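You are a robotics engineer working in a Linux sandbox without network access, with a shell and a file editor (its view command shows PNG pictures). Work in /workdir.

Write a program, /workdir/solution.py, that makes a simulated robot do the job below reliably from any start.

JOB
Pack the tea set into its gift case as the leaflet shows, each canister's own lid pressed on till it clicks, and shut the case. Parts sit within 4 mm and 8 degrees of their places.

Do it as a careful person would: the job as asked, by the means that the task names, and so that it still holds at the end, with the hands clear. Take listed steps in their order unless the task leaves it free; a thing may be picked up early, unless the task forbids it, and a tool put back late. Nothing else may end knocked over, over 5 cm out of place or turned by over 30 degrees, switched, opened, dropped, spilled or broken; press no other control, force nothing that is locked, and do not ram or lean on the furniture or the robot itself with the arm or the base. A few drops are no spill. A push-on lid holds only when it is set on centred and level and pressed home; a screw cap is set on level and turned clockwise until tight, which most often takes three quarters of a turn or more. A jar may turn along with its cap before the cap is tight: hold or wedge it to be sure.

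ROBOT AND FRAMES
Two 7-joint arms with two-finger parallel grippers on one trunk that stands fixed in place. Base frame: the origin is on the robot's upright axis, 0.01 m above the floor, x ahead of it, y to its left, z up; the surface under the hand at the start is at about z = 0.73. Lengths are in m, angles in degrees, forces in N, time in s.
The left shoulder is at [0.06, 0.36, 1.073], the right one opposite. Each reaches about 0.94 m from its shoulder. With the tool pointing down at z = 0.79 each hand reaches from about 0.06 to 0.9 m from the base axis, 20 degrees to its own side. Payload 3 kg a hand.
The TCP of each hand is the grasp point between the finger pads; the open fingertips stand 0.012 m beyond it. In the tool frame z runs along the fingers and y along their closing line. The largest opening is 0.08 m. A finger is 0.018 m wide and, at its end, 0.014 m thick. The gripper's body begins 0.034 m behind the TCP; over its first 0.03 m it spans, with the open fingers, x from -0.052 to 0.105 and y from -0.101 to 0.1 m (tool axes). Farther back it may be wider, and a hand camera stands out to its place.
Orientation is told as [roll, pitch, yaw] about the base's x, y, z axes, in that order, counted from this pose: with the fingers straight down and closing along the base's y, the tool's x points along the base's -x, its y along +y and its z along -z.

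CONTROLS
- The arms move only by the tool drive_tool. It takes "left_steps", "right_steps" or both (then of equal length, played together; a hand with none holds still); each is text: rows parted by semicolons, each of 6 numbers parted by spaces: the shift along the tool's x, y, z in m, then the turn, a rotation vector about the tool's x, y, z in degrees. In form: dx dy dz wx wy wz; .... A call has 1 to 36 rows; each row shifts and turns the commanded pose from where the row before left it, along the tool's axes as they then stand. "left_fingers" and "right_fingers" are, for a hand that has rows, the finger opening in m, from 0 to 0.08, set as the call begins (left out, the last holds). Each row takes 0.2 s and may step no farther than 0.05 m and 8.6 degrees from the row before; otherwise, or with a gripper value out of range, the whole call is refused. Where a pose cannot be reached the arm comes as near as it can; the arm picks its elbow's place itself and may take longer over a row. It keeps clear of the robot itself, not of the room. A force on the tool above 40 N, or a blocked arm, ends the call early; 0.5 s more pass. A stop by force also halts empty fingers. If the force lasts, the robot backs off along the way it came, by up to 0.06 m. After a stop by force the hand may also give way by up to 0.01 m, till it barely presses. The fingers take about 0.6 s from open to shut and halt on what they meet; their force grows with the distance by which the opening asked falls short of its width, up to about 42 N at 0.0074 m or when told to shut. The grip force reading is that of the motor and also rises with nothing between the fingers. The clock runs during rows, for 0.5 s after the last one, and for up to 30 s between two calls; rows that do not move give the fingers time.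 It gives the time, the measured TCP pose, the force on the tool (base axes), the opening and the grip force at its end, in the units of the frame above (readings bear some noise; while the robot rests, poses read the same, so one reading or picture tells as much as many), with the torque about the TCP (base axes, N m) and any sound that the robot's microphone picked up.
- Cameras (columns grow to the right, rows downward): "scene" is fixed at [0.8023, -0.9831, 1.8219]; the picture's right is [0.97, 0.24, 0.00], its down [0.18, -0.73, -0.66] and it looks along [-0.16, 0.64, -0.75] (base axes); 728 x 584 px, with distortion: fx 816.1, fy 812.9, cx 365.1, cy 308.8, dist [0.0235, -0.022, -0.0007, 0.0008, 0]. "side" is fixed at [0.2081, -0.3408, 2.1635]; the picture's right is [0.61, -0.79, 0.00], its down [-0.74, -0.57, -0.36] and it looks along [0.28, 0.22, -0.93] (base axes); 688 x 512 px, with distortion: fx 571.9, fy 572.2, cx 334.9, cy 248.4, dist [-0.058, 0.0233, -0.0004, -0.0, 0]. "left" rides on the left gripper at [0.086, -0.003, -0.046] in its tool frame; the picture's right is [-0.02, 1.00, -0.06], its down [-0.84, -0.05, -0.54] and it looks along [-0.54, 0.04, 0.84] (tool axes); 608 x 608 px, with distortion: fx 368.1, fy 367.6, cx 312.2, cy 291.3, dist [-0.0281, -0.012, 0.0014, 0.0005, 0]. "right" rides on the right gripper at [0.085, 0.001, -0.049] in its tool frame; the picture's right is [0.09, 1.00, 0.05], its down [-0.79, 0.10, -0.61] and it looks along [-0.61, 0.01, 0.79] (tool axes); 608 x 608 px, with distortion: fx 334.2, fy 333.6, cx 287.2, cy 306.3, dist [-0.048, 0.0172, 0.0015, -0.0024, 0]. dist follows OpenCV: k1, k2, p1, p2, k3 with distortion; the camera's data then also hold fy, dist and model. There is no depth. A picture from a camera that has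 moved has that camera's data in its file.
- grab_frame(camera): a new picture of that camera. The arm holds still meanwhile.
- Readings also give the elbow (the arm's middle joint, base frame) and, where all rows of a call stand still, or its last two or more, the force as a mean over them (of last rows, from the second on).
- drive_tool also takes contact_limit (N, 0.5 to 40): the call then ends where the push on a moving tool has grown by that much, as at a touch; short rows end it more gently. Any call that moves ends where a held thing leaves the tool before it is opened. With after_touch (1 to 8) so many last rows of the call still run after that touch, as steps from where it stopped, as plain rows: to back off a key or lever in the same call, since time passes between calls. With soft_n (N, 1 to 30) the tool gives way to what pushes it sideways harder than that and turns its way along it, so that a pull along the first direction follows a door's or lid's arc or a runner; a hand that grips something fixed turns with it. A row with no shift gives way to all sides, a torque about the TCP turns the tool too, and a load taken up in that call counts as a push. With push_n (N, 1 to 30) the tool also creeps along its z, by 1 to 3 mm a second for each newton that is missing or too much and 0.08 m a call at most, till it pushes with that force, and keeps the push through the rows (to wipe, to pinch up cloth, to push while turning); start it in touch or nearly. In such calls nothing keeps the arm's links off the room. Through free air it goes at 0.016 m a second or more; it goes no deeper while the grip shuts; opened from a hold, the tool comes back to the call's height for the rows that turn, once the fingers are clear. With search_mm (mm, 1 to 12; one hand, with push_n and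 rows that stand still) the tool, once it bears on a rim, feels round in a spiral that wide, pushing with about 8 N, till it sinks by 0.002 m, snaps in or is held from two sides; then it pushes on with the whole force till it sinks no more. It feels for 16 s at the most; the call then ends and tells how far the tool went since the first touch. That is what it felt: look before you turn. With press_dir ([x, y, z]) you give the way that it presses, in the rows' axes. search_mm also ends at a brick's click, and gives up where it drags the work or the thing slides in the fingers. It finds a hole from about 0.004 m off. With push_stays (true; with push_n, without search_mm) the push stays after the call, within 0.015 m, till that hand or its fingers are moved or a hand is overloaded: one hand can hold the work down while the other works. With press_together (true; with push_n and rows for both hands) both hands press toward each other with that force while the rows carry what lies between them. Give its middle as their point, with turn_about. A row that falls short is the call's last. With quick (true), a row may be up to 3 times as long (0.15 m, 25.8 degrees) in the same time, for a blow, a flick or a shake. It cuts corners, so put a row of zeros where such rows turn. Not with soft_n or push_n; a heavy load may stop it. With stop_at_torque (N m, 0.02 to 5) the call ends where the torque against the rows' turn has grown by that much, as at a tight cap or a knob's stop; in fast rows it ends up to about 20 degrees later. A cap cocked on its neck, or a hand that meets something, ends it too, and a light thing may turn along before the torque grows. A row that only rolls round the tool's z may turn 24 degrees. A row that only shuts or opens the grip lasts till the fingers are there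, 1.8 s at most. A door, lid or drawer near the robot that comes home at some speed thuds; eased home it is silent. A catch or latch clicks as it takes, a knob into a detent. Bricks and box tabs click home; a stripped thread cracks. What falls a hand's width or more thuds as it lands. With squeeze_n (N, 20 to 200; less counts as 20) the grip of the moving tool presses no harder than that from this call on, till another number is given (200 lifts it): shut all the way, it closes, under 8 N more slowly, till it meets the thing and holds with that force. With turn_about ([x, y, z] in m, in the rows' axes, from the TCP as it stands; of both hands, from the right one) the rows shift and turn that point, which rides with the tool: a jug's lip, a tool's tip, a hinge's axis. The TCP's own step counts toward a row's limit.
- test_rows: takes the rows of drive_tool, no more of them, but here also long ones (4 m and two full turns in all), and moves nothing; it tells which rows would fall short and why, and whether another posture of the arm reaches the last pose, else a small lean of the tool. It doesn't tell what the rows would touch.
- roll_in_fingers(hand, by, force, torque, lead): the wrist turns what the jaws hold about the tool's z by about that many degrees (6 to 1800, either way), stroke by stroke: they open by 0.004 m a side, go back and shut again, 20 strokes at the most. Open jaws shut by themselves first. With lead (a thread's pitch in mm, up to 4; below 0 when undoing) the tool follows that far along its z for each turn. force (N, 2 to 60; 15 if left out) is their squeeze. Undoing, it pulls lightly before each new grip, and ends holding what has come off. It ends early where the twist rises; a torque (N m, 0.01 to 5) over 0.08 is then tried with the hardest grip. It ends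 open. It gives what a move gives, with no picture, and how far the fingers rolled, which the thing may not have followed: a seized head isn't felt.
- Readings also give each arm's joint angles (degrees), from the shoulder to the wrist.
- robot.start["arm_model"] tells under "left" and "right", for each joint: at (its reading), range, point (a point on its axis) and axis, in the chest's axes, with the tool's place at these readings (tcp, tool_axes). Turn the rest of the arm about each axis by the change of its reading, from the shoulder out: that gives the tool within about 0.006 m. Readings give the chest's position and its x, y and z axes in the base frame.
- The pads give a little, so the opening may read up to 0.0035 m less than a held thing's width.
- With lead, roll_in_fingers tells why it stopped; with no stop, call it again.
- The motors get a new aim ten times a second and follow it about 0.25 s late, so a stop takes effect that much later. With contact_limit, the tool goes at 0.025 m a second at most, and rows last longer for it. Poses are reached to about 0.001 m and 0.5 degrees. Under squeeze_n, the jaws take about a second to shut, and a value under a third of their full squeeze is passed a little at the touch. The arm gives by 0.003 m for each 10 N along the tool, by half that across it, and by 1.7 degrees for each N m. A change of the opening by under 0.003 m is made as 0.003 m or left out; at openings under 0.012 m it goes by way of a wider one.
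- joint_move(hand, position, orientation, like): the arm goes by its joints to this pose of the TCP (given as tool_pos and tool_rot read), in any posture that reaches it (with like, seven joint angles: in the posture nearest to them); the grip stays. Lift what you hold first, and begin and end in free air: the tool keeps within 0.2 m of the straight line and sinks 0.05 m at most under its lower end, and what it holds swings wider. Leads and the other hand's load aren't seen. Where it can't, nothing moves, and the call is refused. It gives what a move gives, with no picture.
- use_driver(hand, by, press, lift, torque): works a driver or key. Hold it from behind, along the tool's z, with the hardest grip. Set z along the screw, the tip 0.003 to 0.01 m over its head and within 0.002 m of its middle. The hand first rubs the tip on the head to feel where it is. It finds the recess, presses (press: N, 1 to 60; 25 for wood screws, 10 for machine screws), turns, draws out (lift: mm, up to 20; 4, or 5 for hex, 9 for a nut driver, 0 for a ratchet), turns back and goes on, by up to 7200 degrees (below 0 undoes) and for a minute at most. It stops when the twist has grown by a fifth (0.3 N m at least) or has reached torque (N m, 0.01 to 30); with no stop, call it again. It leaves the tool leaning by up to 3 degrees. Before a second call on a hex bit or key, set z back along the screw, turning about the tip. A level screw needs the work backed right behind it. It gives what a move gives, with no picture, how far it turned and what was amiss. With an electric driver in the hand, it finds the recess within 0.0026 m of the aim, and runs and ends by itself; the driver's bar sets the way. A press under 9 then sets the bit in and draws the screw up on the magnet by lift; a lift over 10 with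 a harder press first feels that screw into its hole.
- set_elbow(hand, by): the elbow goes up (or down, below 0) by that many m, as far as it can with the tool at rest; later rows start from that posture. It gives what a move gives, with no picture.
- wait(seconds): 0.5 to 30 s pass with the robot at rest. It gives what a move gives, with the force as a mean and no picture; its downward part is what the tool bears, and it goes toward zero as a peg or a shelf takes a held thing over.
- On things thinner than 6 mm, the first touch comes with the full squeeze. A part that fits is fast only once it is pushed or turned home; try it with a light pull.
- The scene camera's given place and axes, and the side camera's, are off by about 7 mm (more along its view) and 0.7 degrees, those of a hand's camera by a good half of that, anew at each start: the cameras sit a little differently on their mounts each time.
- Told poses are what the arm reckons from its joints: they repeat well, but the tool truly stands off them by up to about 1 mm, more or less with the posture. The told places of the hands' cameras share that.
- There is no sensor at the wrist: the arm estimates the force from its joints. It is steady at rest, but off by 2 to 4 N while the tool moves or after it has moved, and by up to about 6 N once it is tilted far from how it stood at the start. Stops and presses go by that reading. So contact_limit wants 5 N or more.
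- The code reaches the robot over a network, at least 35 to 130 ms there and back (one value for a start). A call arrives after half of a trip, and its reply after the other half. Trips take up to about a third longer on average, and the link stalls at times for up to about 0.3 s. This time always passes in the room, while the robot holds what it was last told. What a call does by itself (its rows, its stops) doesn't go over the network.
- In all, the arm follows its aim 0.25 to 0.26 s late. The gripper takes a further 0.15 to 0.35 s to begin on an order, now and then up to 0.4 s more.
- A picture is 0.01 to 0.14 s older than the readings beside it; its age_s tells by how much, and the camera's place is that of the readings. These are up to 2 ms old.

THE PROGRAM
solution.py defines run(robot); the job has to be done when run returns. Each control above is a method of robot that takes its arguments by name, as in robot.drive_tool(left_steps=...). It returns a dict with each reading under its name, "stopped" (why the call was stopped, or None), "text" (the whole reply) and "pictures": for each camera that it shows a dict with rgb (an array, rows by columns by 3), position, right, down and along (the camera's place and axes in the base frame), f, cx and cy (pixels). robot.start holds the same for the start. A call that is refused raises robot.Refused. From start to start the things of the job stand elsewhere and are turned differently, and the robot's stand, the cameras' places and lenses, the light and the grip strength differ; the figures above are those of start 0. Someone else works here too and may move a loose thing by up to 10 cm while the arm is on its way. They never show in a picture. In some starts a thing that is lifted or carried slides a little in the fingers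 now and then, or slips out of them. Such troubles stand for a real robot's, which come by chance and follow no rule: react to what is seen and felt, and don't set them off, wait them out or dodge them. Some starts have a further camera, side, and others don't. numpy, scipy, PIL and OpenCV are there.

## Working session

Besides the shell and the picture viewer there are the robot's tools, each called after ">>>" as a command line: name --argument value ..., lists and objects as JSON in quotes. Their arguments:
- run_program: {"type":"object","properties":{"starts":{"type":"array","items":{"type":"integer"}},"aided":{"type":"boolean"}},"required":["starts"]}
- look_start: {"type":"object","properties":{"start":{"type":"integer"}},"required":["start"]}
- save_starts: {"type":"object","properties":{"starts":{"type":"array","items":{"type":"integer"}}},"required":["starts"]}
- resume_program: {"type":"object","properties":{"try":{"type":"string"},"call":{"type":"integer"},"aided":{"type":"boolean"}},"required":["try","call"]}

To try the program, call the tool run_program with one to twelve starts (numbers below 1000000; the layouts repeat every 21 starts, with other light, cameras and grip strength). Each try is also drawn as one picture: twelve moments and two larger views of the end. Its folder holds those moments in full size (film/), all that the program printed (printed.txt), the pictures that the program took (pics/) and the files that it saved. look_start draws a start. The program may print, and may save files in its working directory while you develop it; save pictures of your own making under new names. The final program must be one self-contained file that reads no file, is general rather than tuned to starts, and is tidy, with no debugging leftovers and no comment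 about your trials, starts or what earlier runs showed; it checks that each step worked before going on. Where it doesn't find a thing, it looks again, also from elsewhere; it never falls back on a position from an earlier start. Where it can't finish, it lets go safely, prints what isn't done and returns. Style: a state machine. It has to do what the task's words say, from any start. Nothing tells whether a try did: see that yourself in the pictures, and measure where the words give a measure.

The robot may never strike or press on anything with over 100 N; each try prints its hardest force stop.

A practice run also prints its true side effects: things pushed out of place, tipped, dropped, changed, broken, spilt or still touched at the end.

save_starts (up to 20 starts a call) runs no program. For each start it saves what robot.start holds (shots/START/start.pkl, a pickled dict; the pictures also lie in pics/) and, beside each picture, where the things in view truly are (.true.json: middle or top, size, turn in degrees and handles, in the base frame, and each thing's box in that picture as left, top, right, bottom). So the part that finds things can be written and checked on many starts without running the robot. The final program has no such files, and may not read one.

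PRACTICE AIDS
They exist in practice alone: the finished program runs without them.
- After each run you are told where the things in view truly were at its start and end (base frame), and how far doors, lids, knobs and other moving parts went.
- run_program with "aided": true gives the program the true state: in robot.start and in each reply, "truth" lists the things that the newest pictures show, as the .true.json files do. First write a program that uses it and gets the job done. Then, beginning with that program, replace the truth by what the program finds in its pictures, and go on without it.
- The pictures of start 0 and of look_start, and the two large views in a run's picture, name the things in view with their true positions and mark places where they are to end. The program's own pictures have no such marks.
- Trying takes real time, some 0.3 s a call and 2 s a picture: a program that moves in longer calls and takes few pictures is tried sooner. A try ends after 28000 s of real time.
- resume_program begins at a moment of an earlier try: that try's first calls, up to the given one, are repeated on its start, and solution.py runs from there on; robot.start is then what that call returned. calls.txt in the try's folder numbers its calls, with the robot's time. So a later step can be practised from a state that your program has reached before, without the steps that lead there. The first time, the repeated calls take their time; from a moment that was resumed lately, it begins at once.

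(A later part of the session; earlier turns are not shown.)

```bash
cd /workdir && cat src/80_worker.py src/40_search.py
```

```text
# ---------------------------------------------------------------- looking round

# Poses of the left hand for a view over the whole table: x, y, z, yaw, pitch.  The right hand mirrors them.
SURVEY = [(0.40, 0.30, 1.16, 0, 20), (0.50, 0.36, 1.16, 85, 0), (0.68, 0.32, 1.15, 15, 0),
          (0.80, 0.29, 1.14, -120, 12), (0.66, 0.05, 1.15, -20, 0), (0.42, 0.05, 1.16, 0, 20)]
TEA_SET = ["teapot", "beaker", "clay lid", "strainer"] + ["cup"] * 6 + ["canister"] * 3 + ["lid"] * 3
CASE_SIGHT = (0, -20, 0)


def lacking(parts):
    """The kinds of the set's parts that are not among these."""
    return list((Counter(TEA_SET) - Counter(part.kind for part in parts)).elements())


class Surveyor:
    """Moves the hands about and keeps the scene up to date."""

    def __init__(self, robot):
        self.link = Link(robot)
        self.hands = [Hand(self.link, name) for name in ("left", "right")]
        self.scene = None

    def travel(self, hand, target, joints):
        """Bring the hand to a pose in free air, with the other one resting."""
        for other in self.hands:
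            if other is not hand and target is not hand.rest_pose:
                self.rest(other)
        route = find_route(self.scene, hand, hand.joints, joints) if self.scene else [joints]
        if route is None:
            legs = [find_route(self.scene, hand, *ends)
                    for ends in ((hand.joints, hand.rest_joints), (hand.rest_joints, joints))]
            if None in legs:
                raise Trouble(f"no free way for the {hand.name} arm")
            route = legs[0] + legs[1]
        for tool, posture in zip([*hand.arm.forward(np.array(route))[0][:-1], target], route):
            stopped = hand.swing(tool, posture)
            if stopped:
                raise Trouble(f"the {hand.name} arm was stopped: {stopped}")

    def rest(self, hand):
        distance, angle = gap(hand.tool, hand.rest_pose)
        if distance > 0.01 or angle > 5:
            self.travel(hand, hand.rest_pose, hand.rest_joints)

    def look_at(self, hand, target, distances, yaw, pitch=0):
        """A list with one view of the target, or an empty one if the hand can't get a sight of it."""
        stand = viewpoint(self.scene, hand, target, distances, yaw, pitch)
        if stand is None:
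            return []
        self.travel(hand, *stand)
        return [hand.look()]

    def look_round(self, hand, target, distance, facing):
        """Views of the target from both sides, from the front and from above."""
        views = []
        for yaw, farther, pitch in ((-90, 0, 0), (0, -0.04, 15), (90, 0, 0), (180, 0.1, 30)):
            views += self.look_at(hand, target, distance + farther + np.array([0, 0.06, 0.12, 0.2]), facing + yaw, pitch)
        return views

    def look_closely(self, target):
        """Views of a place from several sides, by the hand that is nearer or else by both."""
        case, views = self.scene.case, []
        for hand in sorted(self.hands, key=lambda hand: length(hand.arm.shoulder - target)):
            if len(views) < 3:
                facing = case.yaw + 90 if case.under(target) else heading(target - hand.arm.shoulder)
                views += self.look_round(hand, target, 0.2, facing)
        return views

    def nearest_hand(self, point):
        return min(self.hands, key=lambda hand: length(hand.arm.shoulder - point))

    def overview(self, swivel=0):
        views = []
        for hand in self.hands:
            poses = np.array([tool_pose((x, hand.side * y, z), hand.side * (yaw + swivel), pitch)
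                              for x, y, z, yaw, pitch in SURVEY])
            postures, reached = hand.arm.natural(poses)
            for tool, joints in zip(poses[reached], postures[reached]):
                if not self.scene or self.scene.clearance(hand, joints[None], 0.08)[0] > 0.01:
                    self.travel(hand, tool, joints)
                    views.append(hand.look())
        return views

    def first_look(self):
        """Find the case, calibrate both cameras on it and map the table; returns the views taken."""
        for hand in self.hands:
            hand.follow([shifted(hand.tool, UP * max(0.0, 1.15 - hand.tool[2, 3]))], step=0.04, fingers=0.08)
        for hand in sorted(self.hands, key=lambda hand: -hand.side * hand.tool[1, 3]):
            self.rest(hand)
        views = []
        for swivel in (0, -30, 30):
            views += self.overview(swivel)
            case = find_case(views, TABLE_GUESS - CASE_BOX[0, 2] * MM)
            if case and calibrate(case, views) > 0.4:
                break
        else:
            raise Trouble("the open case is nowhere to be seen")
        case.lid_angle = measure_lid(case, views, np.arange(85, 135, 0.5))
        learn_table_colour(case, views)
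        self.scene = Scene(self.hands, case, Room(views, case, []))
        return self.study_case(views, 0.3)

    def locate_case(self, views, held=()):
        """Fit the case to the views, where it was or else anywhere; returns whether they show it."""
        scene = self.scene

        def fit_from(guess):
            trial = scene.with_case_at(guess.frame)
            return refit_case(trial.case, views, trial.but(parts=[*trial.parts, *held]).parts_hide)

        frame = fit_from(scene.case)
        if frame is None:
            guess = find_case(views, scene.case.state[2], scene.case.state[4:])
            frame = guess and fit_from(guess)
        if frame is not None:
            scene.move_case(frame)
        return frame is not None

    def second_look(self):
        """Look over the table anew and find the case again; returns the views taken."""
        views = []
        for swivel in (0, -30, 30):
            views += self.overview(swivel)
            if self.locate_case(views):
                return views
        raise Trouble("the open case is nowhere to be seen")

    def study_case(self, views, distance):
        """Add views of the case from all sides, and fit the case and the cameras' mounts to them all."""
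        scene = self.scene
        for hand in sorted(self.hands, key=lambda hand: -gap(hand.tool, hand.rest_pose)[0]):
            views = views + self.look_round(hand, scene.case.at(CASE_SIGHT), distance, scene.case.yaw + 90)
        if not self.locate_case(views):
            raise Trouble("the wells of the case don't show as they should")
        case = copy.copy(scene.case)
        if sum(part.packed for part in scene.parts) < 8:
            calibrate(case, views, scene.parts_hide)
        case.lid_angle = measure_lid(case, views, case.lid_angle + np.arange(-3, 3, 0.2))
        scene.move_case(case.frame)
        scene.case = case
        for part in scene.parts:
            part.mm = case.mm
        return views

    def find_parts(self, views):
        """Find the parts and map the room, looking again from elsewhere while some are missing."""
        scene, case, visited = self.scene, self.scene.case, []
        for _ in range(5):
            scene.parts = find_standing(TEA_SET, views, case)
            scene.room = Room(views, case, scene.parts)
            spots = [spot for spot in scene.room.doubts if all(length(spot - other) > 0.06 for other in visited)]
            if not lacking(scene.parts):
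                return
            for spot in spots[:2]:
                visited.append(spot)
                hand = self.nearest_hand(spot)
                for aside in (-70, 70):
                    views += self.look_at(hand, spot, (0.25, 0.35, 0.45), heading(spot - hand.arm.shoulder) + aside)
        self.search(views)
        scene.room = Room(views, case, scene.parts)

    def search(self, views):
        """Look closely wherever a missing part might stand or lie, till none is missing."""
        scene, visited = self.scene, []
        while lacking(scene.parts):
            case, odd = scene.case, odd_spots(views, scene)
            spots = [part.middle for part in find_standing(lacking(scene.parts), views, case, scene.parts)]
            spots += [*odd[:1], case.at(CASE_SIGHT), *odd[1:3], *Room(views, case, scene.parts).doubts[:5], *odd[3:]]
            spots = [spot for spot in spots if all(length(spot - other) > 0.03 for other in visited)]
            if not spots or len(visited) > 14:
                raise Trouble(f"a {lacking(scene.parts)[0]} is nowhere to be seen")
            close = self.look_closely(spots[0])
            views += close
            if case.under(spots[0]):
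                tiles = case.at(np.vstack([flat_grid((-138, -95), (140, 100), 46, z).reshape(-1, 3) for z in (14, 46)]))
            else:
                tiles = [np.append(spots[0][:2], case.table + 0.02)]
            if not self.identify(close, tiles):
                visited.append(spots[0])

    def identify(self, views, spots):
        """Add to the scene the missing part that the views show near one of the spots; returns it, or None."""
        scene = self.scene
        parts = [find_fallen(kind, views, scene, spots) for kind in dict.fromkeys(lacking(scene.parts))]
        part = max(filter(None, parts), key=lambda part: evidence(part, views, scene.hides), default=None)
        if part:
            scene.settle(part)
            scene.parts.append(part)
        return part
# ---------------------------------------------------------------- finding things

# Typical tints (see tint) of the parts, and of the floors of their wells.
PART_TINTS = {
    "cup": {"green": (-0.02, -0.54), "white": (0.27, -0.4)},
    "canister": {"blue": (-0.19, 0.24), "black": (0.0, 0.0), "red": (0.75, -0.2)},
    "lid": {"blue": (-0.26, 0.1), "black": (0.27, -0.32), "red": (1.35, -0.3)},
}
FLOOR_TINTS = {
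    "cup": {"green": (0.07, -0.49), "white": (0.31, -0.35)},
    "canister": {"blue": (0.0, 0.08), "black": (0.3, -0.3), "red": (1.2, -0.37)},
}
# Radius and height of a ring on which the colour of the clay shows.
CLAY_RINGS = {"teapot": (27, 38), "clay lid": (16, 11)}


class Sight:
    """A level piece of plane as one view shows it: an image with rows along x and columns along y."""

    def __init__(self, view, grid, case):
        coarse = cv2.resize(grid, None, fx=0.25, fy=0.25, interpolation=cv2.INTER_LINEAR)
        rays = view.eye - coarse
        sharpness = np.minimum(1, 0.2 * rays[..., 2] ** 2 / length(rays) ** 4) ** 0.5
        layers = np.dstack([view.project(coarse), sharpness * ~case.hides(view.eye, coarse)]).astype(np.float32)
        layers = cv2.resize(np.pad(layers, ((0, 1), (0, 1), (0, 0)), "edge"), None, fx=4, fy=4)
        layers = layers[:grid.shape[0], :grid.shape[1]]
        self.pixels = np.ascontiguousarray(layers[..., :2])
        self.weight = layers[..., 2] * view.shows(self.pixels)


def chroma(rgb):
    """Red and blue against green, as logarithms."""
    return np.log((rgb[..., ::2] + 6) / (rgb[..., 1:2] + 6))


def learn_table_colour(case, views):
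    """Note for each camera what the table round the case looks like."""
    around = (case.at(circle(60)[:, None] * np.array([[200], [230], [260]]) + UP * CASE_BOX[0, 2])).reshape(-1, 3)
    for mount in dict.fromkeys(view.mount for view in views):
        colours = []
        for view in views:
            pixels = view.project(around)
            if view.mount is mount:
                colours.append(sample(view.rgb, pixels[view.shows(pixels) & ~case.hides(view.eye, around)]))
        colours = chroma(np.vstack(colours))
        blueness = colours[:, 1] - colours[:, 0]
        mount.table_colour = np.median(colours[blueness >= np.percentile(blueness, 40)], axis=0)


def tint(spots, views, hidden):
    """The colour, against that of the table, at the points that spots(eye) gives; None if unseen."""
    colours = []
    for view in views:
        points = spots(view.eye)
        pixels = view.project(points)
        seen = view.shows(pixels) & ~hidden(view.eye, points)
        colours.append(chroma(sample(view.rgb, pixels[seen])) - view.mount.table_colour)
    colours = np.vstack(colours)
    return np.median(colours, axis=0) if len(colours) else None


def name_colours(tints, names, typical):
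    """Share the colour names out among the tints, each name once."""
    cost = [[0.5 if found is None else length(found - typical[name]) ** 2 for name in names] for found in tints]
    return [names[k] for k in linear_sum_assignment(np.reshape(cost, (len(tints), len(names))))[1]]


def find_circles(views, case, area, height, radii, count):
    """The places in a level plane where the views best agree on circles of these radii."""
    step = 0.002
    grid = flat_grid(*area, step, height)
    edges, weights = np.zeros(grid.shape[:2] + (2,), np.float32), np.zeros(grid.shape[:2], np.float32)
    for view in views:
        sight = Sight(view, grid, case)
        edges += edge_field(sample(view.lifted, sight.pixels), view.faint) * sight.weight[..., None]
        weights += sight.weight
    x, y, _ = np.moveaxis(flat_grid((-18, -18), (19, 19), 1.0, 0.0) * step, -1, 0)
    ring = sum(np.exp(-((np.hypot(x, y) - radius) / step) ** 2) for radius in radii)
    ring, angle = ring / ring.sum(), 2 * np.arctan2(x, y)
    score = (cv2.filter2D(edges[..., 0], -1, ring * np.cos(angle))
             + cv2.filter2D(edges[..., 1], -1, ring * np.sin(angle))) / (cv2.filter2D(weights, -1, ring) + 0.5)
    best = (score == ndimage.maximum_filter(score, 15)) & (score > 0.08)
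    return grid[best][np.argsort(-score[best])[:count]]


def best_views(part, views, hidden, count=6):
    """The views that show the part largest and most completely."""
    points = part.at(circle(8) * part.shape.radius + UP * part.shape.top[0])
    worth = [(view.shows(view.project(points)) & ~hidden(view.eye, points)).mean() ** 2
             / length(view.eye - part.foot) for view in views]
    return [views[k] for k in np.argsort(worth)[::-1][:count] if worth[k] > 0.5]


def turn_teapot(part, views, hidden):
    """Turn the teapot about its axis till its spout and handle lie where the views show them."""
    frames = [part.frame @ pose(axes=turn("z", angle)) for angle in range(0, 360, 2)]
    rods = np.array([part.moved(frame).at(part.shape.rods[:, :3]) for frame in frames])
    clay = sum(np.clip((chroma(sample(view.rgb, view.project(rods))) - view.mount.table_colour) @ (1, -1), 0.2, 0.7)
               .mean(axis=1) for view in views)
    likely = np.flatnonzero(clay == ndimage.maximum_filter1d(clay, 15, mode="wrap"))
    trials = [part.moved(frames[k - back]) for k in likely[np.argsort(-clay[likely])[:3]] for back in (0, 90)]
    for trial in trials:
        fit_outline(trial, views, hidden, [0.001, 0.001, 0, 0, 0, 5], reaches=(2.5, 1.5))
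    part.frame = max(trials, key=lambda trial: outline_scores(trial, views, hidden)[0]).frame


def standing_candidates(kind, count, views, case, area):
    """Possible parts of this kind that stand on the table, each with its score."""
    height, radii = SHAPES[kind].top
    for top in find_circles(views, case, area, case.table + height * case.mm, np.array(radii) * case.mm, count):
        part = Part(kind, pose([*top[:2], case.table]), case.mm)
        showing = best_views(part, views, case.hides)
        if not showing or case.base_distance(part.foot) < 0.015:
            continue
        if kind in CLAY_RINGS:
            radius, z = CLAY_RINGS[kind]
            colour = tint(lambda eye: part.at(circle(24) * radius + UP * z), showing, case.hides)
            if colour is None or colour[0] < 0.3:
                continue
        fit_outline(part, showing, case.hides, [0.002, 0.002, 0.0005, 0, 0, 0], reaches=(2.5, 1.5))
        if kind == "teapot":
            turn_teapot(part, showing, case.hides)
        yield outline_scores(part, showing, case.hides)[0], part


def find_standing(kinds, views, case, known=(), area=WORK_AREA):
    """Parts of the listed kinds that stand on the table, apart from those known."""
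    wanted = list(kinds)
    candidates = [candidate for kind in dict.fromkeys(wanted)
                  for candidate in standing_candidates(kind, wanted.count(kind) + len(known) + 8, views, case, area)]
    found = []
    for score, part in sorted(candidates, key=lambda candidate: -candidate[0]):
        apart = all(length((part.foot - other.foot)[:2]) > 0.8 * (part.shape.radius + other.shape.radius) * case.mm
                    for other in [*known, *found])
        if score > 0.36 and apart and part.kind in wanted:
            wanted.remove(part.kind)
            found.append(part)
            part.score = score
    return found


def still_shows(part, views, hidden):
    """Whether the part is where it was, as far as the views tell."""
    showing, trial = best_views(part, views, hidden), part.moved(part.frame)
    fit_outline(trial, showing, hidden, [0.001, 0.001, 0.0005, 0, 0, 0], reaches=(2, 1.5))
    return not showing or outline_scores(trial, showing, hidden)[0] > 0.33


ATTITUDES = [turn("z", yaw) @ turn("y", tilt) for tilt in np.arange(0, 181, 22.5)
             for yaw in np.linspace(0, 360, max(1, round(16 * np.sin(np.radians(tilt)))), endpoint=False)]


def fit_freely(part, views, scene, reaches=(6, 4, 2.5, 1.5)):
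    """Fit the part's place and tilt to views from several sides."""
    for reach in reaches:
        agreeing = fit_outline(part, views, scene.hides, [0.004] * 3 + [12, 12, 5 * (part.kind == "teapot")],
                               part.frame[:3, :3], (reach,))
    return agreeing


def find_fallen(kind, views, scene, spots):
    """A part of this kind in any attitude near one of the spots; None if there is none."""
    shifts = np.vstack([flat_grid((-0.024,) * 2, (0.025,) * 2, 0.004, z).reshape(-1, 3)
                        for z in np.arange(-0.016, 0.017, 0.004)])
    guesses, model = [], Part(kind, pose(), scene.case.mm)
    for spot in spots:
        showing = best_views(model.placed(spot, np.eye(3)), views, scene.case.behind_lid, 4)
        for axes in ATTITUDES:
            scores = outline_scores(model.placed(spot, axes), showing, nothing_hides, shifts, 3)
            guesses.append((scores.max(), model.placed(spot + shifts[scores.argmax()], axes)))
    guesses = [part for _, part in sorted(guesses, key=lambda guess: -guess[0]) if not scene.crowds(part, 0.008)][:25]
    for part in guesses:
        fit_freely(part, views, scene)
        if kind == "teapot":
            turn_teapot(part, views, scene.hides)
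    guesses = [part for part in guesses if not scene.crowds(part, 0.003)
               and outline_scores(part, views, scene.hides)[0] > 0.38]
    return max(guesses, key=lambda part: evidence(part, views, scene.hides), default=None)


def odd_spots(views, scene):
    """Places on the table where the views show edges that nothing known accounts for, the clearest first."""
    grid = flat_grid(*WORK_AREA, 0.004, scene.case.table + 0.015)
    on_table = scene.room.inset(grid) > 0.02
    total, count = 0.0, 0.3
    for view in views:
        free = view.open_area.copy()
        for solid in known_solids(scene.case, scene.parts):
            view.blank(free, solid)
        sight = Sight(view, grid, scene.case)
        weight = np.sqrt(sight.weight) * sample(cv2.erode(free, np.ones((5, 5))), sight.pixels) * on_table
        weight[weight > 0] *= ~scene.room.hides(view.eye, grid[weight > 0])
        total += weight * (sample(cv2.dilate(length(view.edge_field()), np.ones((4, 4))), sight.pixels) > 0.6)
        count += weight
    score = ndimage.gaussian_filter(total / count, 4)
    best = (score == ndimage.maximum_filter(score, 17)) & (score > 0.1)
    odd_spots.score = score
    return list(grid[best][np.argsort(-score[best])])


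class Room:
    """The table top, and whatever stands on it or beside it that is not part of the set."""

    LOW, HIGH, STEP = np.array([0.1, -0.9]), np.array([1.3, 1.1]), 0.005
    LEVELS = np.arange(0, 0.37, 0.02)

    def __init__(self, views, case, parts):
        self.table = case.table
        grid = flat_grid(self.LOW, self.HIGH, self.STEP, self.table)
        labels = [table_labels(view, case, parts) for view in views]
        votes = np.array([self._votes(view, label, grid) for view, label in zip(views, labels)])
        self._fit_edges(grid, votes.sum(axis=0) > 0)
        covered = ~(votes > 0).any(axis=0) & (self.inset(grid) > 0.01)
        solid = ndimage.binary_erosion(covered & (votes < 0).any(axis=0), iterations=2)
        solid = ndimage.binary_dilation(solid, np.ones((3, 3)), iterations=3, mask=covered)
        large = ndimage.binary_propagation(ndimage.binary_erosion(solid, iterations=10), mask=solid)
        ceiling = np.where(large, self.LEVELS[-2], 0.06)
        inner = self.inset(grid) > 0.03
        unseen = ((votes != 0).sum(axis=0) < 2) & inner & ~large & (case.base_distance(grid) > 0.02)
        self.strays = patch_middles(grid, solid & ~large & inner)
        self.doubts = self.strays + patch_middles(grid, ndimage.binary_erosion(unseen, iterations=5))
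        layers = []
        for level in self.LEVELS:
            solid = solid & (level < ceiling)
            for view, label in zip(views, labels):
                solid[solid] = self._votes(view, label, grid[solid] + UP * level) <= 0
            layers.append(solid)
        filled = np.dstack(layers[:1] + layers[:-1])
        self.heights = filled.sum(axis=2) * 0.02
        self.field = (ndimage.distance_transform_edt(~filled, (self.STEP, self.STEP, self.LEVELS[1]))
                      - 0.8 * self.STEP).astype(np.float32)

    @staticmethod
    def _votes(view, labels, points):
        pixels = view.project(points)
        at = np.clip(np.round(pixels), 0, view.size - 1).astype(int)
        return labels[at[..., 1], at[..., 0]] * view.shows(pixels)

    def _fit_edges(self, grid, bare):
        patches, _ = ndimage.label(ndimage.binary_opening(bare, iterations=2))
        large = np.bincount(patches.ravel()) > 0.01 / self.STEP ** 2
        top = grid[large[patches] & (patches > 0)]
        yaw = (cv2.minAreaRect(top[:, :2].astype(np.float32))[2] + 45) % 90 - 45
        along = top @ turn("z", yaw)
        self.frame = pose(turn("z", yaw) @ (along.min(axis=0) + along.max(axis=0)) / 2, turn("z", yaw))
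        self.half = np.ptp(along, axis=0)[:2] / 2

    def inset(self, points):
        """How far the points lie within the table's edges."""
        return (self.half - np.abs(to_local(self.frame, points)[..., :2])).min(axis=-1)

    def hides(self, eye, points):
        return np.any([self.distance(points + t * (eye - points)) < 0.008 for t in np.linspace(0, 0.9, 12) ** 2], axis=0)

    def distance(self, points):
        """Distance to the things on the table and to the walls along its far and left edges."""
        index = (points - (*self.LOW, self.table)) / (self.STEP, self.STEP, self.LEVELS[1])
        things = ndimage.map_coordinates(self.field, index.reshape(-1, 3).T, order=1, mode="nearest")
        above = np.maximum(0, points[..., 2] - self.table - self.LEVELS[-1])
        walls = (self.half - to_local(self.frame, points)[..., :2]).min(axis=-1)
        return np.minimum(np.hypot(things.reshape(above.shape), above), walls)


def patch_middles(grid, mask):
    """The middles of the mask's patches, the largest first."""
    patches, count = ndimage.label(mask)
    cells = [grid[patches == k + 1] for k in range(count)]
    return [patch.mean(axis=0) for patch in sorted(cells, key=len, reverse=True)]


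def known_solids(case, parts):
    """Corners of convex solids that cover the case and the parts, with a margin."""
    yield case.at(corners(*CASE_BOX + [[-4], [4]]))
    for box in (LID_BOX, LID_TAB):
        yield to_world(case.lid_frame(), corners(*box + [[-6], [6]]) * case.mm)
    for part in parts:
        yield from part.solids(4)


def table_labels(view, case, parts):
    """For each pixel: 1 on bare table, 0 on the case and the known parts, -1 on anything else."""
    red, blue = np.moveaxis(chroma(cv2.GaussianBlur(view.rgb, (0, 0), 1.5)) - view.mount.table_colour, -1, 0)
    limit = max(0.18, 0.42 * np.ptp(view.mount.table_colour))
    labels = np.where((np.abs(red - blue) < limit) & (np.abs(red + blue) < 0.25), 1, -1).astype(np.int8)
    for solid in known_solids(case, parts):
        view.blank(labels, solid)
    return labels
```

```bash
cd /workdir && cat src/30_parts.py src/65_scene.py
```

```text
# ---------------------------------------------------------------- the parts
# A part's frame lies in the middle of its foot, with z up and the teapot's spout along x.

class Shape:
    """A turned body.

    profile: rows of radius, height and how clearly an edge shows there, from the foot up.
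    tubes: bent rods on the body, as rows of x, z and radius.
    top: the height and radii of the circles by which it is looked for.
    discs: the room that it takes, as rows of radius, lower and upper height.
    """

    def __init__(self, profile, top, discs=None, tubes=()):
        self.profile = np.array(profile, float)
        self.top = top
        self.radius, self.height = self.profile[:, :2].max(axis=0)
        self.discs = discs or [(self.radius, 0, self.height)]
        self.side = self.profile[:self.profile[:, 1].argmax() + 1]
        rods = [np.linspace(a, b, 5)[1:4] for tube in tubes for a, b in zip(tube, tube[1:])]
        self.rods = np.insert(np.reshape(rods, (-1, 3)), 1, 0, axis=1)
        self.span = max([self.radius, *(np.abs(self.rods[:, 0]) + self.rods[:, 3])])
        self.rod_ways = unit(np.repeat(self.rods[2::3, :3] - self.rods[::3, :3], 3, axis=0))

    def radius_at(self, height):
        return np.interp(height, self.side[:, 1], self.side[:, 0], left=-1, right=-1)

    def blocks(self, eye, points, margin):
        """Whether the body, grown by the margin, stands between the eye and each point."""
        rays = unit(eye - points)
        nearest = ((UP * self.height / 2 - points) * rays).sum(axis=1)
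        span = np.hypot(self.radius, self.height / 2)
        steps = np.maximum(nearest[:, None] + np.linspace(-span, span, 28), 1.5)
        way = points[:, None] + rays[:, None] * steps[..., None]
        level = np.clip(way[..., 2], 0, self.height)
        inside = (length(way[..., :2]) < self.radius_at(level) + margin) & (
            np.abs(way[..., 2] - self.height / 2) < self.height / 2 + margin)
        return inside.any(axis=1)

    def outline(self, eye):
        """The edges that show from the eye: points, directions and weights."""
        radius, height, crease = self.profile.T
        ring = circle(48)
        rise, spread = np.diff(height), np.diff(radius)
        offset = spread * (eye[2] - height[:-1]) + rise * radius[:-1]
        facing = rise[:, None] * (ring @ eye) > offset[:, None]
        points, ways, weights = [], [], []
        for k in range(1, len(radius) - 1):
            limb = facing[k - 1] != facing[k]
            shaded = height[k] <= 4 < eye[2]
            weight = np.maximum(limb * (0.3 if shaded else 1.0), crease[k] * (facing[k - 1] & facing[k]))
            points.append(ring * radius[k] + UP * height[k])
            ways.append(np.cross(UP, ring))
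            weights.append(weight)
        for k in np.flatnonzero((np.abs(offset) < rise * length(eye[:2])) & (rise > 1.5)):
            count = int(np.ceil(np.hypot(rise[k], spread[k]) * length(unit(eye)[:2]) / 3))
            t = (np.arange(count)[:, None] + 0.5) / count
            for side in (1, -1):
                angle = np.arctan2(eye[1], eye[0]) + side * np.arccos(offset[k] / (rise[k] * length(eye[:2])))
                out = np.array([np.cos(angle), np.sin(angle), 0])
                run = out * spread[k] + UP * rise[k]
                points.append(out * radius[k] + UP * height[k] + t * run)
                ways.append(np.tile(unit(run), (count, 1)))
                weights.append(np.ones(count))
        for side in (1, -1):
            centres = self.rods[:, :3]
            points.append(centres + side * self.rods[:, 3:] * unit(np.cross(self.rod_ways, eye - centres)))
            ways.append(self.rod_ways)
            weights.append(0.7 * (length(np.cross(self.rod_ways, unit(eye - centres))) > 0.5))
        points, ways, weights = np.vstack(points), np.vstack(ways), np.concatenate(weights)
        keep = weights > 0
        keep[keep] = ~self.blocks(eye, points[keep], -0.4)
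        return points[keep], ways[keep], weights[keep]


SHAPES = {
    "teapot": Shape([(0, 0, 0), (24, 0, 0), (29, 5, 0), (32, 11, 0), (33.3, 18, 0), (33.2, 26, 0), (30.5, 32, 0),
                     (27, 38, 0), (22, 43, 0), (22, 47, 0.6), (19.2, 47, 1), (0, 47, 0)], (47, (19.2, 22)),
                    discs=[(33.3, 0, 31), (28, 31, 39), (23, 39, 47)],
                    tubes=[[(-33, 33.5, 3.4), (-44, 36, 3.4), (-52.5, 32.7, 3.4), (-55.2, 24, 3.4),
                            (-52.7, 15.7, 3.4), (-46, 12.5, 3.4), (-35, 12.5, 3.4)],
                           [(36, 22, 6.5), (43.3, 25.5, 6), (47.9, 34.5, 4.8), (52.5, 43.5, 3.6)]]),
    "clay lid": Shape([(0, 0, 0), (17.5, 0, 0), (17.5, 6, 0), (23, 6, 0), (23, 9.5, 1), (6, 12, 0), (6.7, 22.5, 0),
                       (4.8, 24.6, 0), (0, 24.6, 0)], (9.5, (23,)), discs=[(23, 0, 11), (7, 11, 24.6)]),
    "beaker": Shape([(0, 0, 0), (25.5, 0, 0.5), (26.3, 43, 0), (26.6, 54, 1), (23.5, 54, 1), (0, 54, 0)],
                    (54, (23.5, 26.6))),
    "strainer": Shape([(0, 0, 0), (17, 0, 0.5), (22.5, 18, 0), (27.8, 18, 0), (28, 27, 1), (20.2, 27, 1), (0, 27, 0)],
                      (27, (20.2, 28))),
    "cup": Shape([(0, 0, 0), (16.8, 0, 0), (20.4, 6, 0), (23.5, 38, 0), (23.9, 40, 1), (0, 40, 0)], (40, (23.7,))),
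    "canister": Shape([(0, 0, 0), (21.6, 0, 0.5), (21.8, 47.5, 0.4), (18.6, 47.5, 0), (18.4, 56.5, 0),
                       (17.4, 58, 0.5), (0, 58, 0)], (57.5, (17.9,))),
    "lid": Shape([(0, 0, 0), (19.2, 0, 1), (21.7, 0, 0.5), (21.8, 14.5, 0), (21.3, 15.5, 0.6), (0, 16, 0)],
                 (15.5, (21.5,))),
}


class Part:
    def __init__(self, kind, frame, mm):
        self.kind, self.shape, self.frame, self.mm = kind, SHAPES[kind], frame, mm
        self.colour = None
        self.packed = False

    def __str__(self):
        return f"{self.colour} {self.kind}" if self.colour else self.kind

    @property
    def foot(self):
        return self.frame[:3, 3]

    @property
    def middle(self):
        return self.at(UP * self.shape.height / 2)

    @property
    def lowest(self):
        """The height of the body's lowest point."""
        radius, height, _ = self.shape.profile.T
        return self.foot[2] + (height * self.frame[2, 2] - radius * length(self.frame[2, :2])).min() * self.mm

    @property
    def tilt(self):
        return np.degrees(np.arccos(np.clip(self.frame[2, 2], -1, 1)))

    def at(self, points):
        return to_world(self.frame, np.asarray(points, float) * self.mm)

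    def local(self, points):
        return to_local(self.frame, points) / self.mm

    def moved(self, frame):
        other = Part(self.kind, frame, self.mm)
        other.colour = self.colour
        return other

    def placed(self, middle, axes):
        """The part with its middle at a point, turned to these axes."""
        return self.moved(pose(middle - axes[:, 2] * self.shape.height / 2 * self.mm, axes))

    def distance(self, points, body=True):
        """Roughly the signed distance from the points to the part, or only to the rods on its body."""
        local = self.local(points)
        flat = np.stack([length(local[..., :2]), local[..., 2]], axis=-1)
        distances = [box_distance(flat, (-radius, low), (radius, high)) + (0 if body else np.inf)
                     for radius, low, high in self.shape.discs]
        distances += [length(local - rod[:3]) - rod[3] - 2 for rod in self.shape.rods[1::3]]
        return np.min(distances, axis=0) * self.mm

    def solids(self, margin):
        """Corners of convex solids that cover the part."""
        for radius, low, high in self.shape.discs:
            yield self.at(np.vstack([circle(12) * (radius + margin) + UP * z for z in (low - margin, high + margin)]))
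        for side in (1, -1):
            rods = self.shape.rods[side * self.shape.rods[:, 0] > 0, :3]
            if len(rods):
                yield self.at(corners(rods.min(axis=0) - 6 - margin, rods.max(axis=0) + 6 + margin))

    def colour_spots(self, eye):
        """Points at which the eye sees the part's own colour."""
        ring = circle(24)
        if self.tilt > 20:
            return self.middle + ring * 5 * MM
        if self.kind == "canister":
            near_side = ring[ring @ unit(self.local(eye) * (1, 1, 0)) > 0.5] * self.shape.radius
            points = np.vstack([near_side + UP * z for z in (20, 32, 42)])
            return self.at(points[:len(points) * (length(unit(self.local(eye))[:2]) > 0.3)])
        return self.at(np.vstack([ring * radius for radius in (5, 11)]) + UP * self.shape.height)

    def hides(self, eye, points):
        eye, points = self.local(eye), self.local(points)
        rays = unit(eye - points)
        near = length(np.cross(UP * self.shape.height / 2 - points, rays)) < 65
        hidden = np.zeros(len(points), bool)
        if near.any():
            hidden[near] = self.shape.blocks(eye, points[near], 1.0)
            to_rods = self.shape.rods[:, :3] - points[near, None]
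            hidden[near] |= ((length(np.cross(to_rods, rays[near, None])) < self.shape.rods[:, 3] + 2)
                             & ((to_rods * rays[near, None]).sum(axis=2) > 0)).any(axis=1)
        return hidden

    def edges(self, view, hidden):
        """The part's outline as far as the view shows it, and the share of the whole that this is."""
        points, ways, weights = self.shape.outline(self.local(view.eye))
        points, ways = self.at(points), ways @ self.frame[:3, :3].T
        seen = view.shows(view.project(points))
        if seen.any():
            seen[seen] = ~hidden(view.eye, points[seen])
        return points[seen], ways[seen], weights[seen], weights[seen].sum() / weights.sum()


def outline_match(part, views, hidden, shifts=np.zeros((1, 3)), blur=0):
    """How much of the part's outline, moved by each shift, lies on edges of the views, and how much of it shows."""
    total, count = np.zeros(len(shifts)), 0.0
    for view in views:
        points, ways, weights, share = part.edges(view, hidden)
        if share > 0.15:
            pixels, normals = view.normals(points, ways)
            moves = view.project(part.middle + shifts) - view.project(part.middle)
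            field = sample(view.edge_field(blur), pixels.astype(np.float32) + moves.astype(np.float32)[:, None])
            nx, ny = normals.T
            doubled = np.stack([nx * nx - ny * ny, 2 * nx * ny], axis=1) * weights[:, None]
            total += field.reshape(len(shifts), -1) @ doubled.astype(np.float32).ravel()
            count += weights.sum()
    return total, count


def outline_scores(*arguments):
    """The share of the outline that matches, as in outline_match."""
    total, count = outline_match(*arguments)
    return total / (count + 8)


def evidence(part, views, hidden):
    """What speaks for a pose of the part, less what speaks against it."""
    total, count = outline_match(part, views, hidden)
    return total[0] - 0.3 * count


def slide_to_outline(part, views, hidden, axes, reach, step):
    """Move the part along two axes to where its outline matches best."""
    steps = np.arange(-reach, reach + step / 2, step)
    shifts = np.array([a * axes[0] + b * axes[1] for a in steps for b in steps])
    pixels = max(step * view.focal[0] / length(view.eye - part.foot) for view in views)
    part.frame = shifted(part.frame, shifts[outline_scores(part, views, hidden, shifts, round(pixels / 2)).argmax()])


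def fit_outline(part, views, hidden, freedom, axes=np.eye(3), reaches=(4, 2.5, 1.5)):
    """Fit the part's pose to the edges of the views; returns the share of its outline that agrees.

    freedom: the expected errors along (m) and about (degrees) the axes; 0 holds one fixed.
    """
    start, middle = part.frame, part.at(UP * part.shape.height * 0.7)
    spread = np.concatenate([freedom[:3], np.radians(freedom[3:])])

    def frame_of(x):
        motion = pose(middle + axes @ (x * spread)[:3], spin(axes @ (x * spread)[3:]))
        return motion @ shifted(start, -middle)

    def misses(x):
        frame = frame_of(x)
        return np.concatenate([((view.project(to_world(frame, local)) - pixels) * normals).sum(axis=1)
                               for view, local, pixels, normals in matches])

    x = np.zeros(6)
    for reach in reaches:
        matches, trust, expected = [], [], 8.0
        for view in views:
            points, ways, weights, share = part.edges(view, hidden)
            if share > 0.15:
                pixels, normals = view.normals(points, ways)
                offsets, slope = slopes(view.lifted, pixels, normals, reach)
                offset, strength = peaks(offsets, length(slope))
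                matches.append((view, to_local(part.frame, points), pixels + normals * offset[:, None], normals))
                trust.append(weights * strength ** 2 / (strength ** 2 + view.faint ** 2))
                expected += weights.sum()
        if not matches:
            return 0.0
        trust = np.concatenate(trust)
        x = least_squares(lambda x: np.concatenate([np.sqrt(trust) * softened(misses(x), 0.4 * reach) / 1.5, x]),
                          x, method="lm", max_nfev=60).x
        part.frame = frame_of(x)
    return trust @ (np.abs(misses(x)) < 1.2) / expected


def nothing_hides(_, points):
    return np.zeros(len(points), bool)
# ---------------------------------------------------------------- free space

JOINT_LEVERS = np.array([0.7, 0.7, 0.45, 0.5, 0.2, 0.22, 0.11])


class Scene:
    """All that is known of the work place."""

    def __init__(self, hands, case, room, parts=()):
        self.hands, self.case, self.room, self.parts = hands, case, room, list(parts)

    def but(self, **changes):
        other = copy.copy(self)
        vars(other).update(changes)
        return other

    def without(self, *parts):
        return self.but(parts=[part for part in self.parts if part not in parts])

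    def with_case_at(self, frame):
        """The scene as it would be with the case, and all in it, moved."""
        motion = frame @ np.linalg.inv(self.case.frame)
        return self.but(case=self.case.moved(frame),
                        parts=[part.moved(motion @ part.frame) if part.packed else part for part in self.parts])

    def move_case(self, frame):
        motion = frame @ np.linalg.inv(self.case.frame)
        self.case = self.case.moved(frame)
        for part in self.parts:
            if part.packed:
                part.frame = motion @ part.frame

    def parts_hide(self, eye, points):
        return np.any([nothing_hides(eye, points), *(part.hides(eye, points) for part in self.parts)], axis=0)

    def hides(self, eye, points):
        return self.case.hides(eye, points) | self.parts_hide(eye, points)

    def crowds(self, part, allowed):
        """Whether the part would reach into the table, the foam or another part by more than is allowed."""
        core = part.at([(0, 0, height) for height in np.linspace(0.3, 0.7, 3) * part.shape.height])
        room = np.min([self.case.base_distance(core + 0.01 * UP), *(other.distance(core) for other in self.parts)], axis=0)
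        return part.lowest < self.case.table - allowed or room.max() < -allowed

    def settle(self, part):
        """If the part rests on the table, put it at the table's height, and exactly upright if it stands."""
        if abs(part.lowest - self.case.table) < 0.004:
            if part.tilt < 7:
                part.frame = part.placed(part.middle, turn("z", heading(part.frame[:, 0]))).frame
            part.frame = shifted(part.frame, UP * (self.case.table - part.lowest))

    def ground(self, points):
        """The height of the table or the insert under each point."""
        return np.where(self.case.under(points), self.case.state[2], self.case.table)

    def distance(self, points):
        nearest = np.minimum(self.case.distance(points), self.room.distance(points))
        for part in self.parts:
            near = length(points - part.foot) < 0.16
            if near.any():
                nearest[near] = np.minimum(nearest[near], part.distance(points[near]))
        return nearest

    def clearance(self, hand, joints, opening, targets=None, load=None):
        """The narrowest gap round the arm in each posture.

        With a list of targets the fingers may touch these and the ground; with no opening they are left out.
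        """
        tools, links = hand.arm.forward(joints)
        (body, body_radii), (fingers, finger_radii) = gripper_spheres(opening, hand.mount)
        arm, arm_radii = hand.arm.spheres(links)
        held = np.vstack(list(load.solids(0))) if load else np.zeros((0, 3))
        centres = np.hstack([arm, carried(tools, np.vstack([body, held, fingers]))])
        radii = np.concatenate([arm_radii + 0.01, body_radii + 0.001, np.full(len(held), 0.004), finger_radii])
        nearest = self.distance(centres)
        strict = np.s_[:] if targets is None else np.s_[:, :-len(fingers)]
        nearest[strict] = np.minimum(nearest[strict], centres[strict][..., 2] - self.ground(centres[strict]))
        for target in targets or ():
            nearest[strict] = np.minimum(nearest[strict], target.distance(centres[strict]) + 0.002)
            nearest = np.minimum(nearest, target.distance(centres, body=False))
        balls, ball_radii = next(other.rest_spheres for other in self.hands if other is not hand)
        across = np.abs(centres[..., 1] + hand.arm.shoulder[1]) < 0.3
        nearest[across] = np.minimum(nearest[across], (cdist(centres[across], balls) - ball_radii).min(axis=1))
        return (nearest - radii).min(axis=1)


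def find_route(scene, hand, start, goal):
    """Postures through which straight joint moves lead from start to goal; None if there are none."""
    arm = hand.arm

    def span(a, b):
        return length((a - b) * JOINT_LEVERS)

    def gaps(joints):
        return scene.clearance(hand, joints.reshape(-1, 7), hand.opening, load=hand.load).reshape(joints.shape[:-1])

    def free(a, b, margin, count=None):
        count = count or int(span(a, b).max() / 0.012) + 3
        way = np.linspace(a, b, count + 1)
        needed = np.minimum(margin, np.minimum(start_gap + 0.2 * span(way, start), goal_gap + 0.2 * span(way, goal)))
        return (gaps(way) > needed - 0.003).all(axis=0)

    def stations(joints, margin):
        tool = arm.forward(joints[None])[0][0]
        inward = unit((arm.shoulder - tool[:3, 3]) * (1, 1, 0))
        asides = [np.zeros(3), 0.2 * inward, *(0.08 * circle(6) @ turn("z", -heading(inward)))]
        poses = [shifted(tool, aside + UP * rise) for rise in (0, 0.05, 0.11, 0.19, 0.28, 0.36) for aside in asides
                 if tool[2, 3] + rise < scene.case.table + 0.55 or rise == 0]
        postures, reached = arm.solve(np.array(poses[1:]), joints)
        postures = postures[reached]
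        if len(postures):
            postures = postures[free(np.broadcast_to(joints, postures.shape), postures, margin)]
        return np.vstack([joints, postures])

    start_gap, goal_gap = gaps(np.array([start, goal]))
    for margin in (0.025, 0.008):
        if free(start[None], goal[None], margin)[0]:
            return [goal]
        pairs = np.array(list(itertools.product(stations(start, margin), stations(goal, margin))))
        legs = np.array([span(start, pairs[:, 0]), span(pairs[:, 0], pairs[:, 1]), span(pairs[:, 1], goal)])
        pairs = pairs[np.argsort((legs + 0.08 * (legs > 0)).sum(axis=0))]
        for first in range(0, len(pairs), 40):
            batch = pairs[first:first + 40]
            for a, b in batch[free(batch[:, 0], batch[:, 1], margin, 7)]:
                if free(a[None], b[None], margin)[0]:
                    return [via for via in (a, b) if span(via, start) > 0 and span(via, goal) > 0] + [goal]
    return None


def viewpoint(scene, hand, target, distances, yaw, pitch=0):
    """A free tool pose and posture with a clear sight of the target, as near to the yaw and pitch as can be."""
    choices = sorted(itertools.product(range(len(distances)), range(-180, 180, 15), (-15, 0, 15, 30, 45)),
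                     key=lambda choice: 40 * choice[0] + abs(choice[1]) + 1.5 * abs(choice[2] - pitch))
    poses = np.array([hand.mount.aimed(target, distances[k], yaw + off, lean) for k, off, lean in choices])
    postures, reached = hand.arm.natural(poses)
    poses, postures = poses[reached], postures[reached]
    around = target + 0.03 * circle(6)
    if len(poses):
        clear = scene.clearance(hand, postures, 0.08) > 0.025
        for tool, joints in zip(poses[clear], postures[clear]):
            if not scene.case.behind_lid(to_world(tool, hand.mount.told[:3, 3]), around).any():
                return tool, joints
    return None
```

```bash
cd /workdir && cat snap.py pic.py dev/log.py dev/rec.py calls.py | cut -c1-200
```

```text
from ld import *
import functools
@functools.lru_cache(4)
def data(d): return load(d),pickle.load(open(f'/workdir/runs/{d}/snap.pkl','rb'))
def snap(d,n):
    log,S=data(d); s=S[n]; m=Mount.__new__(Mount); m.told,m.correction,m.table_colour=s['told'],s['corr'],s['tc']
    v=View(pic(log[n][2]['pictures'][s['hand']]),m,s['opening']); v.truth=log[n][2].get('truth'); v.opening=s['opening']
    case=Case([0,0,0],0); case.state=s['case']; case.lid_angle=s['lid']
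    def P(t):
        p=Part(t[0],t[2],case.mm); p.colour=t[1]; p.packed=t[3]; return p
    ld=s['load'] and P(s['load'])
    return v,Scene([],case,None,[P(t) for t in s['parts']]),ld and ld.moved(v.tool@ld.frame)
def sheet(ims,w,name='p'):
    ims=list(ims)
    while len(ims)%w: ims.append(ims[0]*0)
    for f in glob.glob('/workdir/view/*'): os.remove(f)
    cv2.imwrite(f'/workdir/view/{name}.png',np.vstack([np.hstack(ims[i:i+w]) for i in range(0,len(ims),w)]))
def room_from(r):
    room=Room.__new__(Room); vars(room).update(r)
    filled=room.heights[...,None]>Room.LEVELS+0.001
    room.field=(ndimage.distance_transform_edt(~filled,(Room.STEP,Room.STEP,Room.LEVELS[1]))-Room.STEP/2).astype(np.float32)
    return room
def full(d,n):
    "scene with hands, as at the look of call n"
    import sc
    log,S=data(d); v,s,p=snap(d,n)
    link=Link(sc.FakeRobot(log[0][2])); s.hands=[Hand(link,h) for h in('left','right')]
    link.readings=[r for _,_,r in log[:n] if isinstance(r,dict) and 'time' in r][-1]
    s.room=room_from(S[n]['room']) if 'room' in S[n] else sc.scene_of(int(d.split('start')[1])).room
    for h in s.hands:
        h.aim=h.tool
        if h.name==S[n]['hand']:
            s.hand=h; h.load=p and p.moved(S[n]['load'][2])
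    s.seats=leaflet_seats()
    for st in s.seats: st.part=next((q for q in s.parts if q.packed and q.kind==st.kind and length(q.foot-st.ideal(s.case).foot)<.01),None)
    s.view=v
    return s
def near(s,x,y): return min(s.parts,key=lambda p:length(p.foot[:2]-(x,y)))
def st(a): return a and '%s yaw %.0f lean %.0f cost %.1f'%(a.hand.name,heading(a.poses[0][:,1])-90,np.degrees(np.arcsin(a.poses[0][2,0])),a.cost)
def sviews(s):
    V,M,log=views(s.dir)
    for h in s.hands: vars(M[h.name]).update(vars(h.mount))
    V=list(V.values())
    for v in V: v.adjust(v.mount.correction)
    return V
import sys
from ld import *
log=load(sys.argv[1]); ims=[]
for n in map(int,sys.argv[2:]):
    name,kw,r=log[n]; im=show(pic(r['pictures'][kw['camera']])['rgb']); cv2.putText(im,str(n),(3,16),0,.6,(255,255,255),1); ims.append(im)
w=min(len(ims),2 if len(ims)<5 else 3)
while len(ims)%w: ims.append(ims[0]*0)
im=np.vstack([np.hstack(ims[i:i+w]) for i in range(0,len(ims),w)])
if w==3: im=cv2.resize(im,None,fx=.75,fy=.75,interpolation=cv2.INTER_AREA)
for f in glob.glob('view/*'): os.remove(f)
cv2.imwrite('view/p.png',im)
import sys as _sys, time as _t
np.set_printoptions(precision=1,suppress=True,linewidth=200)
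_F=open('out.txt','w'); _W=[None]
def note(*a):
    w=_W[0]; n=getattr(w.link.robot,'n',0) if w else 0
    print(n,*[round(float(x),2) if isinstance(x,(float,np.floating)) else x for x in a],file=_F,flush=True)
def _wrap(cls,name,before=None,after=None):
    f=getattr(cls,name) if cls else globals()[name]
    def g(*a,**k):
        c=before(*a,**k) if before else None
        r=f(*a,**k)
        if after: after(r,c,_sys._getframe(1).f_code.co_name,*a,**k)
        return r
    g.__name__=name
    setattr(cls,name,g) if cls else globals().__setitem__(name,g)
_wrap(Surveyor,'__init__',after=lambda r,c,fr,s,*a:_W.__setitem__(0,s))
for _n,_f in list(vars(Packer).items()):
    if callable(_f) and _f.__code__.co_argcount==1 and _n not in('run','loaded_hand','choose'):
        _wrap(Packer,_n,before=lambda s,_n=_n:note('==',_n,'t=%.0f cpu=%.0f'%(s.link.readings['time'],_t.process_time())))
def _st(st): return '%s lean %.0f cost %.1f'%(st.hand.name,np.degrees(np.arcsin(st.poses[0][2,0])),st.cost)
_wrap(Handler,'pick',before=lambda s,p,st:note('PICK',p,p.foot*1e3,_st(st)))
_wrap(Handler,'insert',before=lambda s,st,*a:note('INSERT',_st(st)))
_wrap(Handler,'set_down',before=lambda s,st,*a:note('SETDOWN',st.poses[0][:3,3]*1e3,_st(st)))
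def _fo(r,c,fr,p,views,hid,free,axes=np.eye(3),*a,**k):
    if fr not in('standing_candidates','turn_teapot','fit_freely','still_shows','<listcomp>','<genexpr>') and not fr.startswith('_'): note(' fit',fr,p,r,(p.at(UP*p.shape.height*.7)-to_world(c,UP*p.sha
_wrap(None,'fit_outline',before=lambda p,*a,**k:p.frame,after=_fo)
_wrap(None,'refit_case',after=lambda r,c,fr,case,*a:note(' case',None if r is None else (r-case.frame)[:3,3]*1e3,None if r is None else gap(r,case.frame)[1]))
_wrap(None,'calibrate',before=lambda case,*a:case.state.copy(),after=lambda r,c,fr,case,views,*a:note(' calib',len(views),r,case.state*1e3,(case.state-c)*1e3,[h.mount.correction*1e3 for h in _W[0].han
def _call(r,c,fr,s,control,**k):
    R=s.readings
    if (r and 'as much as was asked' not in r) or R.get('heard'): note(' !',control,'stopped:',r,'heard:',R.get('heard'))
    for h in _W[0].hands if _W[0] else []:
        if h.load and R.get('truth'):
            p=h.load.moved(h.tool@h.load.frame); m=p.at(UP*p.shape.height/2)
            T=[t for t in R['truth'] if {'canister':'tea canister','lid':'canister lid'}.get(p.kind,p.kind) in t['name'] and (p.colour or '') in t['name']]
            if T:
                t=min(T,key=lambda t:length(t['centre']-m)); d=(t['centre']-m)@h.tool[:3,:3]*1e3
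                if length(d)>3.5 or abs(t['tilt']-p.tilt)>6.5: note(' ~SLID',control,p,d,'tilt',t['tilt'],'vs',p.tilt)
    if 'search_mm' in k: note('searched',R['text'].split(']]')[-1].strip())
    if 'squeeze_n' in k: note(' grip',[R[h+'_opening']*1e3 for h in('left','right') if h+'_steps' in k][0])
_wrap(Link,'call',after=_call)
_wrap(Surveyor,'find_parts',after=lambda r,c,fr,s,views:note('STOCK',len(s.scene.parts),'views',len(views),[(t['name'],t['centre'],t['tilt']) for t in s.link.readings.get('truth',[]) if t['tilt']>5 or
def _tr(p):
    T=[t for t in _W[0].link.readings.get('truth') or [] if {'canister':'tea canister','lid':'canister lid'}.get(p.kind,p.kind) in t['name']]
    t=min(T,key=lambda t:length(t['centre']-p.middle),default=None)
    return t and (t['name'],(t['centre']-p.middle)*1e3,t['tilt'])
_wrap(Handler,'lower',after=lambda r,c,fr,s,h,*a:note('depth' if fr=='insert' else ' down',np.array([0,0,r*1e3]),h._reading('ft_force')))
def _ff(r,c,fr,p,views,*a):
    if fr=='sits_right': note('sits',(p.middle-c)*1e3,p,len(views),r,'yaw',wrap(heading(p.frame[:,0])-_W[0].scene.case.yaw),p.tilt)
_wrap(None,'fit_freely',before=lambda p,*a:p.middle,after=_ff)
_wrap(None,'find_fallen',after=lambda r,c,fr,k,views,sc,spots:note('FALLEN',k,len(views),len(spots),spots[0]*1e3,*([r.middle*1e3,'tilt',r.tilt,'score',outline_scores(r,views,sc.hides)[0],evidence(r,vi
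def _cp(r,c,fr,s,views):
    for p in s.scene.parts:
        t=_tr(p)
        if t and length(t[1])<10 and (p.colour or '') not in t[0]: note('WRONGCOLOUR',p,*t)
_wrap(Packer,'colour_parts',after=_cp)
_wrap(None,'measure_lid',after=lambda r,c,fr,*a:note(' lid' if fr!='lower_lid' else 'LID',r))
_wrap(None,'plan_case_move',after=lambda r,c,fr,sc,*a:r and note('MOVE',(r[0][-1]-sc.case.frame)[:2,3]*1e3,gap(r[0][-1],sc.case.frame)[1],len(r[1])))
_wrap(Packer,'recover',before=lambda s:isinstance(s.last_trouble,Trouble) or note('EXC',''.join(__import__('traceback').format_exception(s.last_trouble))[-700:]))
_ti=Trouble.__init__
Trouble.__init__=lambda s,*a:(note('TROUBLE',*a),_ti(s,*a))[1]
SNAP={}
def _snap(r,c,fr,h):
    w=_W[0]; s=w.scene; P=lambda p:p and (p.kind,p.colour,p.frame.copy(),p.packed)
    if s: SNAP[w.link.robot.n]=dict(fr=fr,hand=h.name,told=h.mount.told,corr=h.mount.correction.copy(),tc=h.mount.table_colour,case=s.case.state.copy(),lid=s.case.lid_angle,parts=[P(p) for p in s.part
_wrap(Hand,'look',after=_snap)
import pickle as _pk, time as _time, traceback as _tb
class Rec:
    "records every call for offline replay"
    def __init__(s,robot):
        s._r=robot; s.start=robot.start; s.Refused=robot.Refused; s.log=[('start',{},s._slim(robot.start))]; s.n=0
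    def _slim(s,r):
        r=dict(r); r['pictures']={k:dict(p,rgb=cv2.imencode('.png',np.asarray(p['rgb']),[cv2.IMWRITE_PNG_COMPRESSION,1])[1] if False else None) for k,p in r.get('pictures',{}).items()}; return r
    def __getattr__(s,name):
        def f(**kw):
            s.n+=1
            try: r=getattr(s._r,name)(**kw)
            except s.Refused as e:
                s.log.append((name,kw,str(e))); raise
            s.log.append((name,kw,s._slim(r))); return r
        return f
    def save(s): _pk.dump(s.log,open('log.pkl','wb')); _pk.dump(globals().get('SNAP'),open('snap.pkl','wb'))
_run=run
def run(robot):
    r=Rec(robot)
    try: _run(r)
    except Exception: note('CRASH',_tb.format_exc()[-600:])
    finally: r.save()
import sys
from ld import *
log=load(sys.argv[1]); key=sys.argv[4] if len(sys.argv)>4 else '@'
for n in range(int(sys.argv[2]),min(len(log),int(sys.argv[3])+1)):
    name,kw,r=log[n]
    if not isinstance(r,dict): print(n,name,r); continue
    h=kw.get('hand') or kw.get('camera') or ('left' if 'left_steps' in kw else 'right')
    T=[(t['centre'],t['yaw'],t['tilt']) for t in r.get('truth',[]) if key in t['name']]
    o={k:v for k,v in kw.items() if k in('contact_limit','push_n','search_mm','squeeze_n',h+'_fingers','soft_n')}
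    print(n,name[:5],h[0],*[r[h+k] for k in('_tool_pos','_tool_rot','_ft_force','_opening') if h+k in r],'t',r.get('time'),*[f'{k[:7]}={v:.3g}' for k,v in o.items()],'STOP' if r.get('stopped') else ''
```

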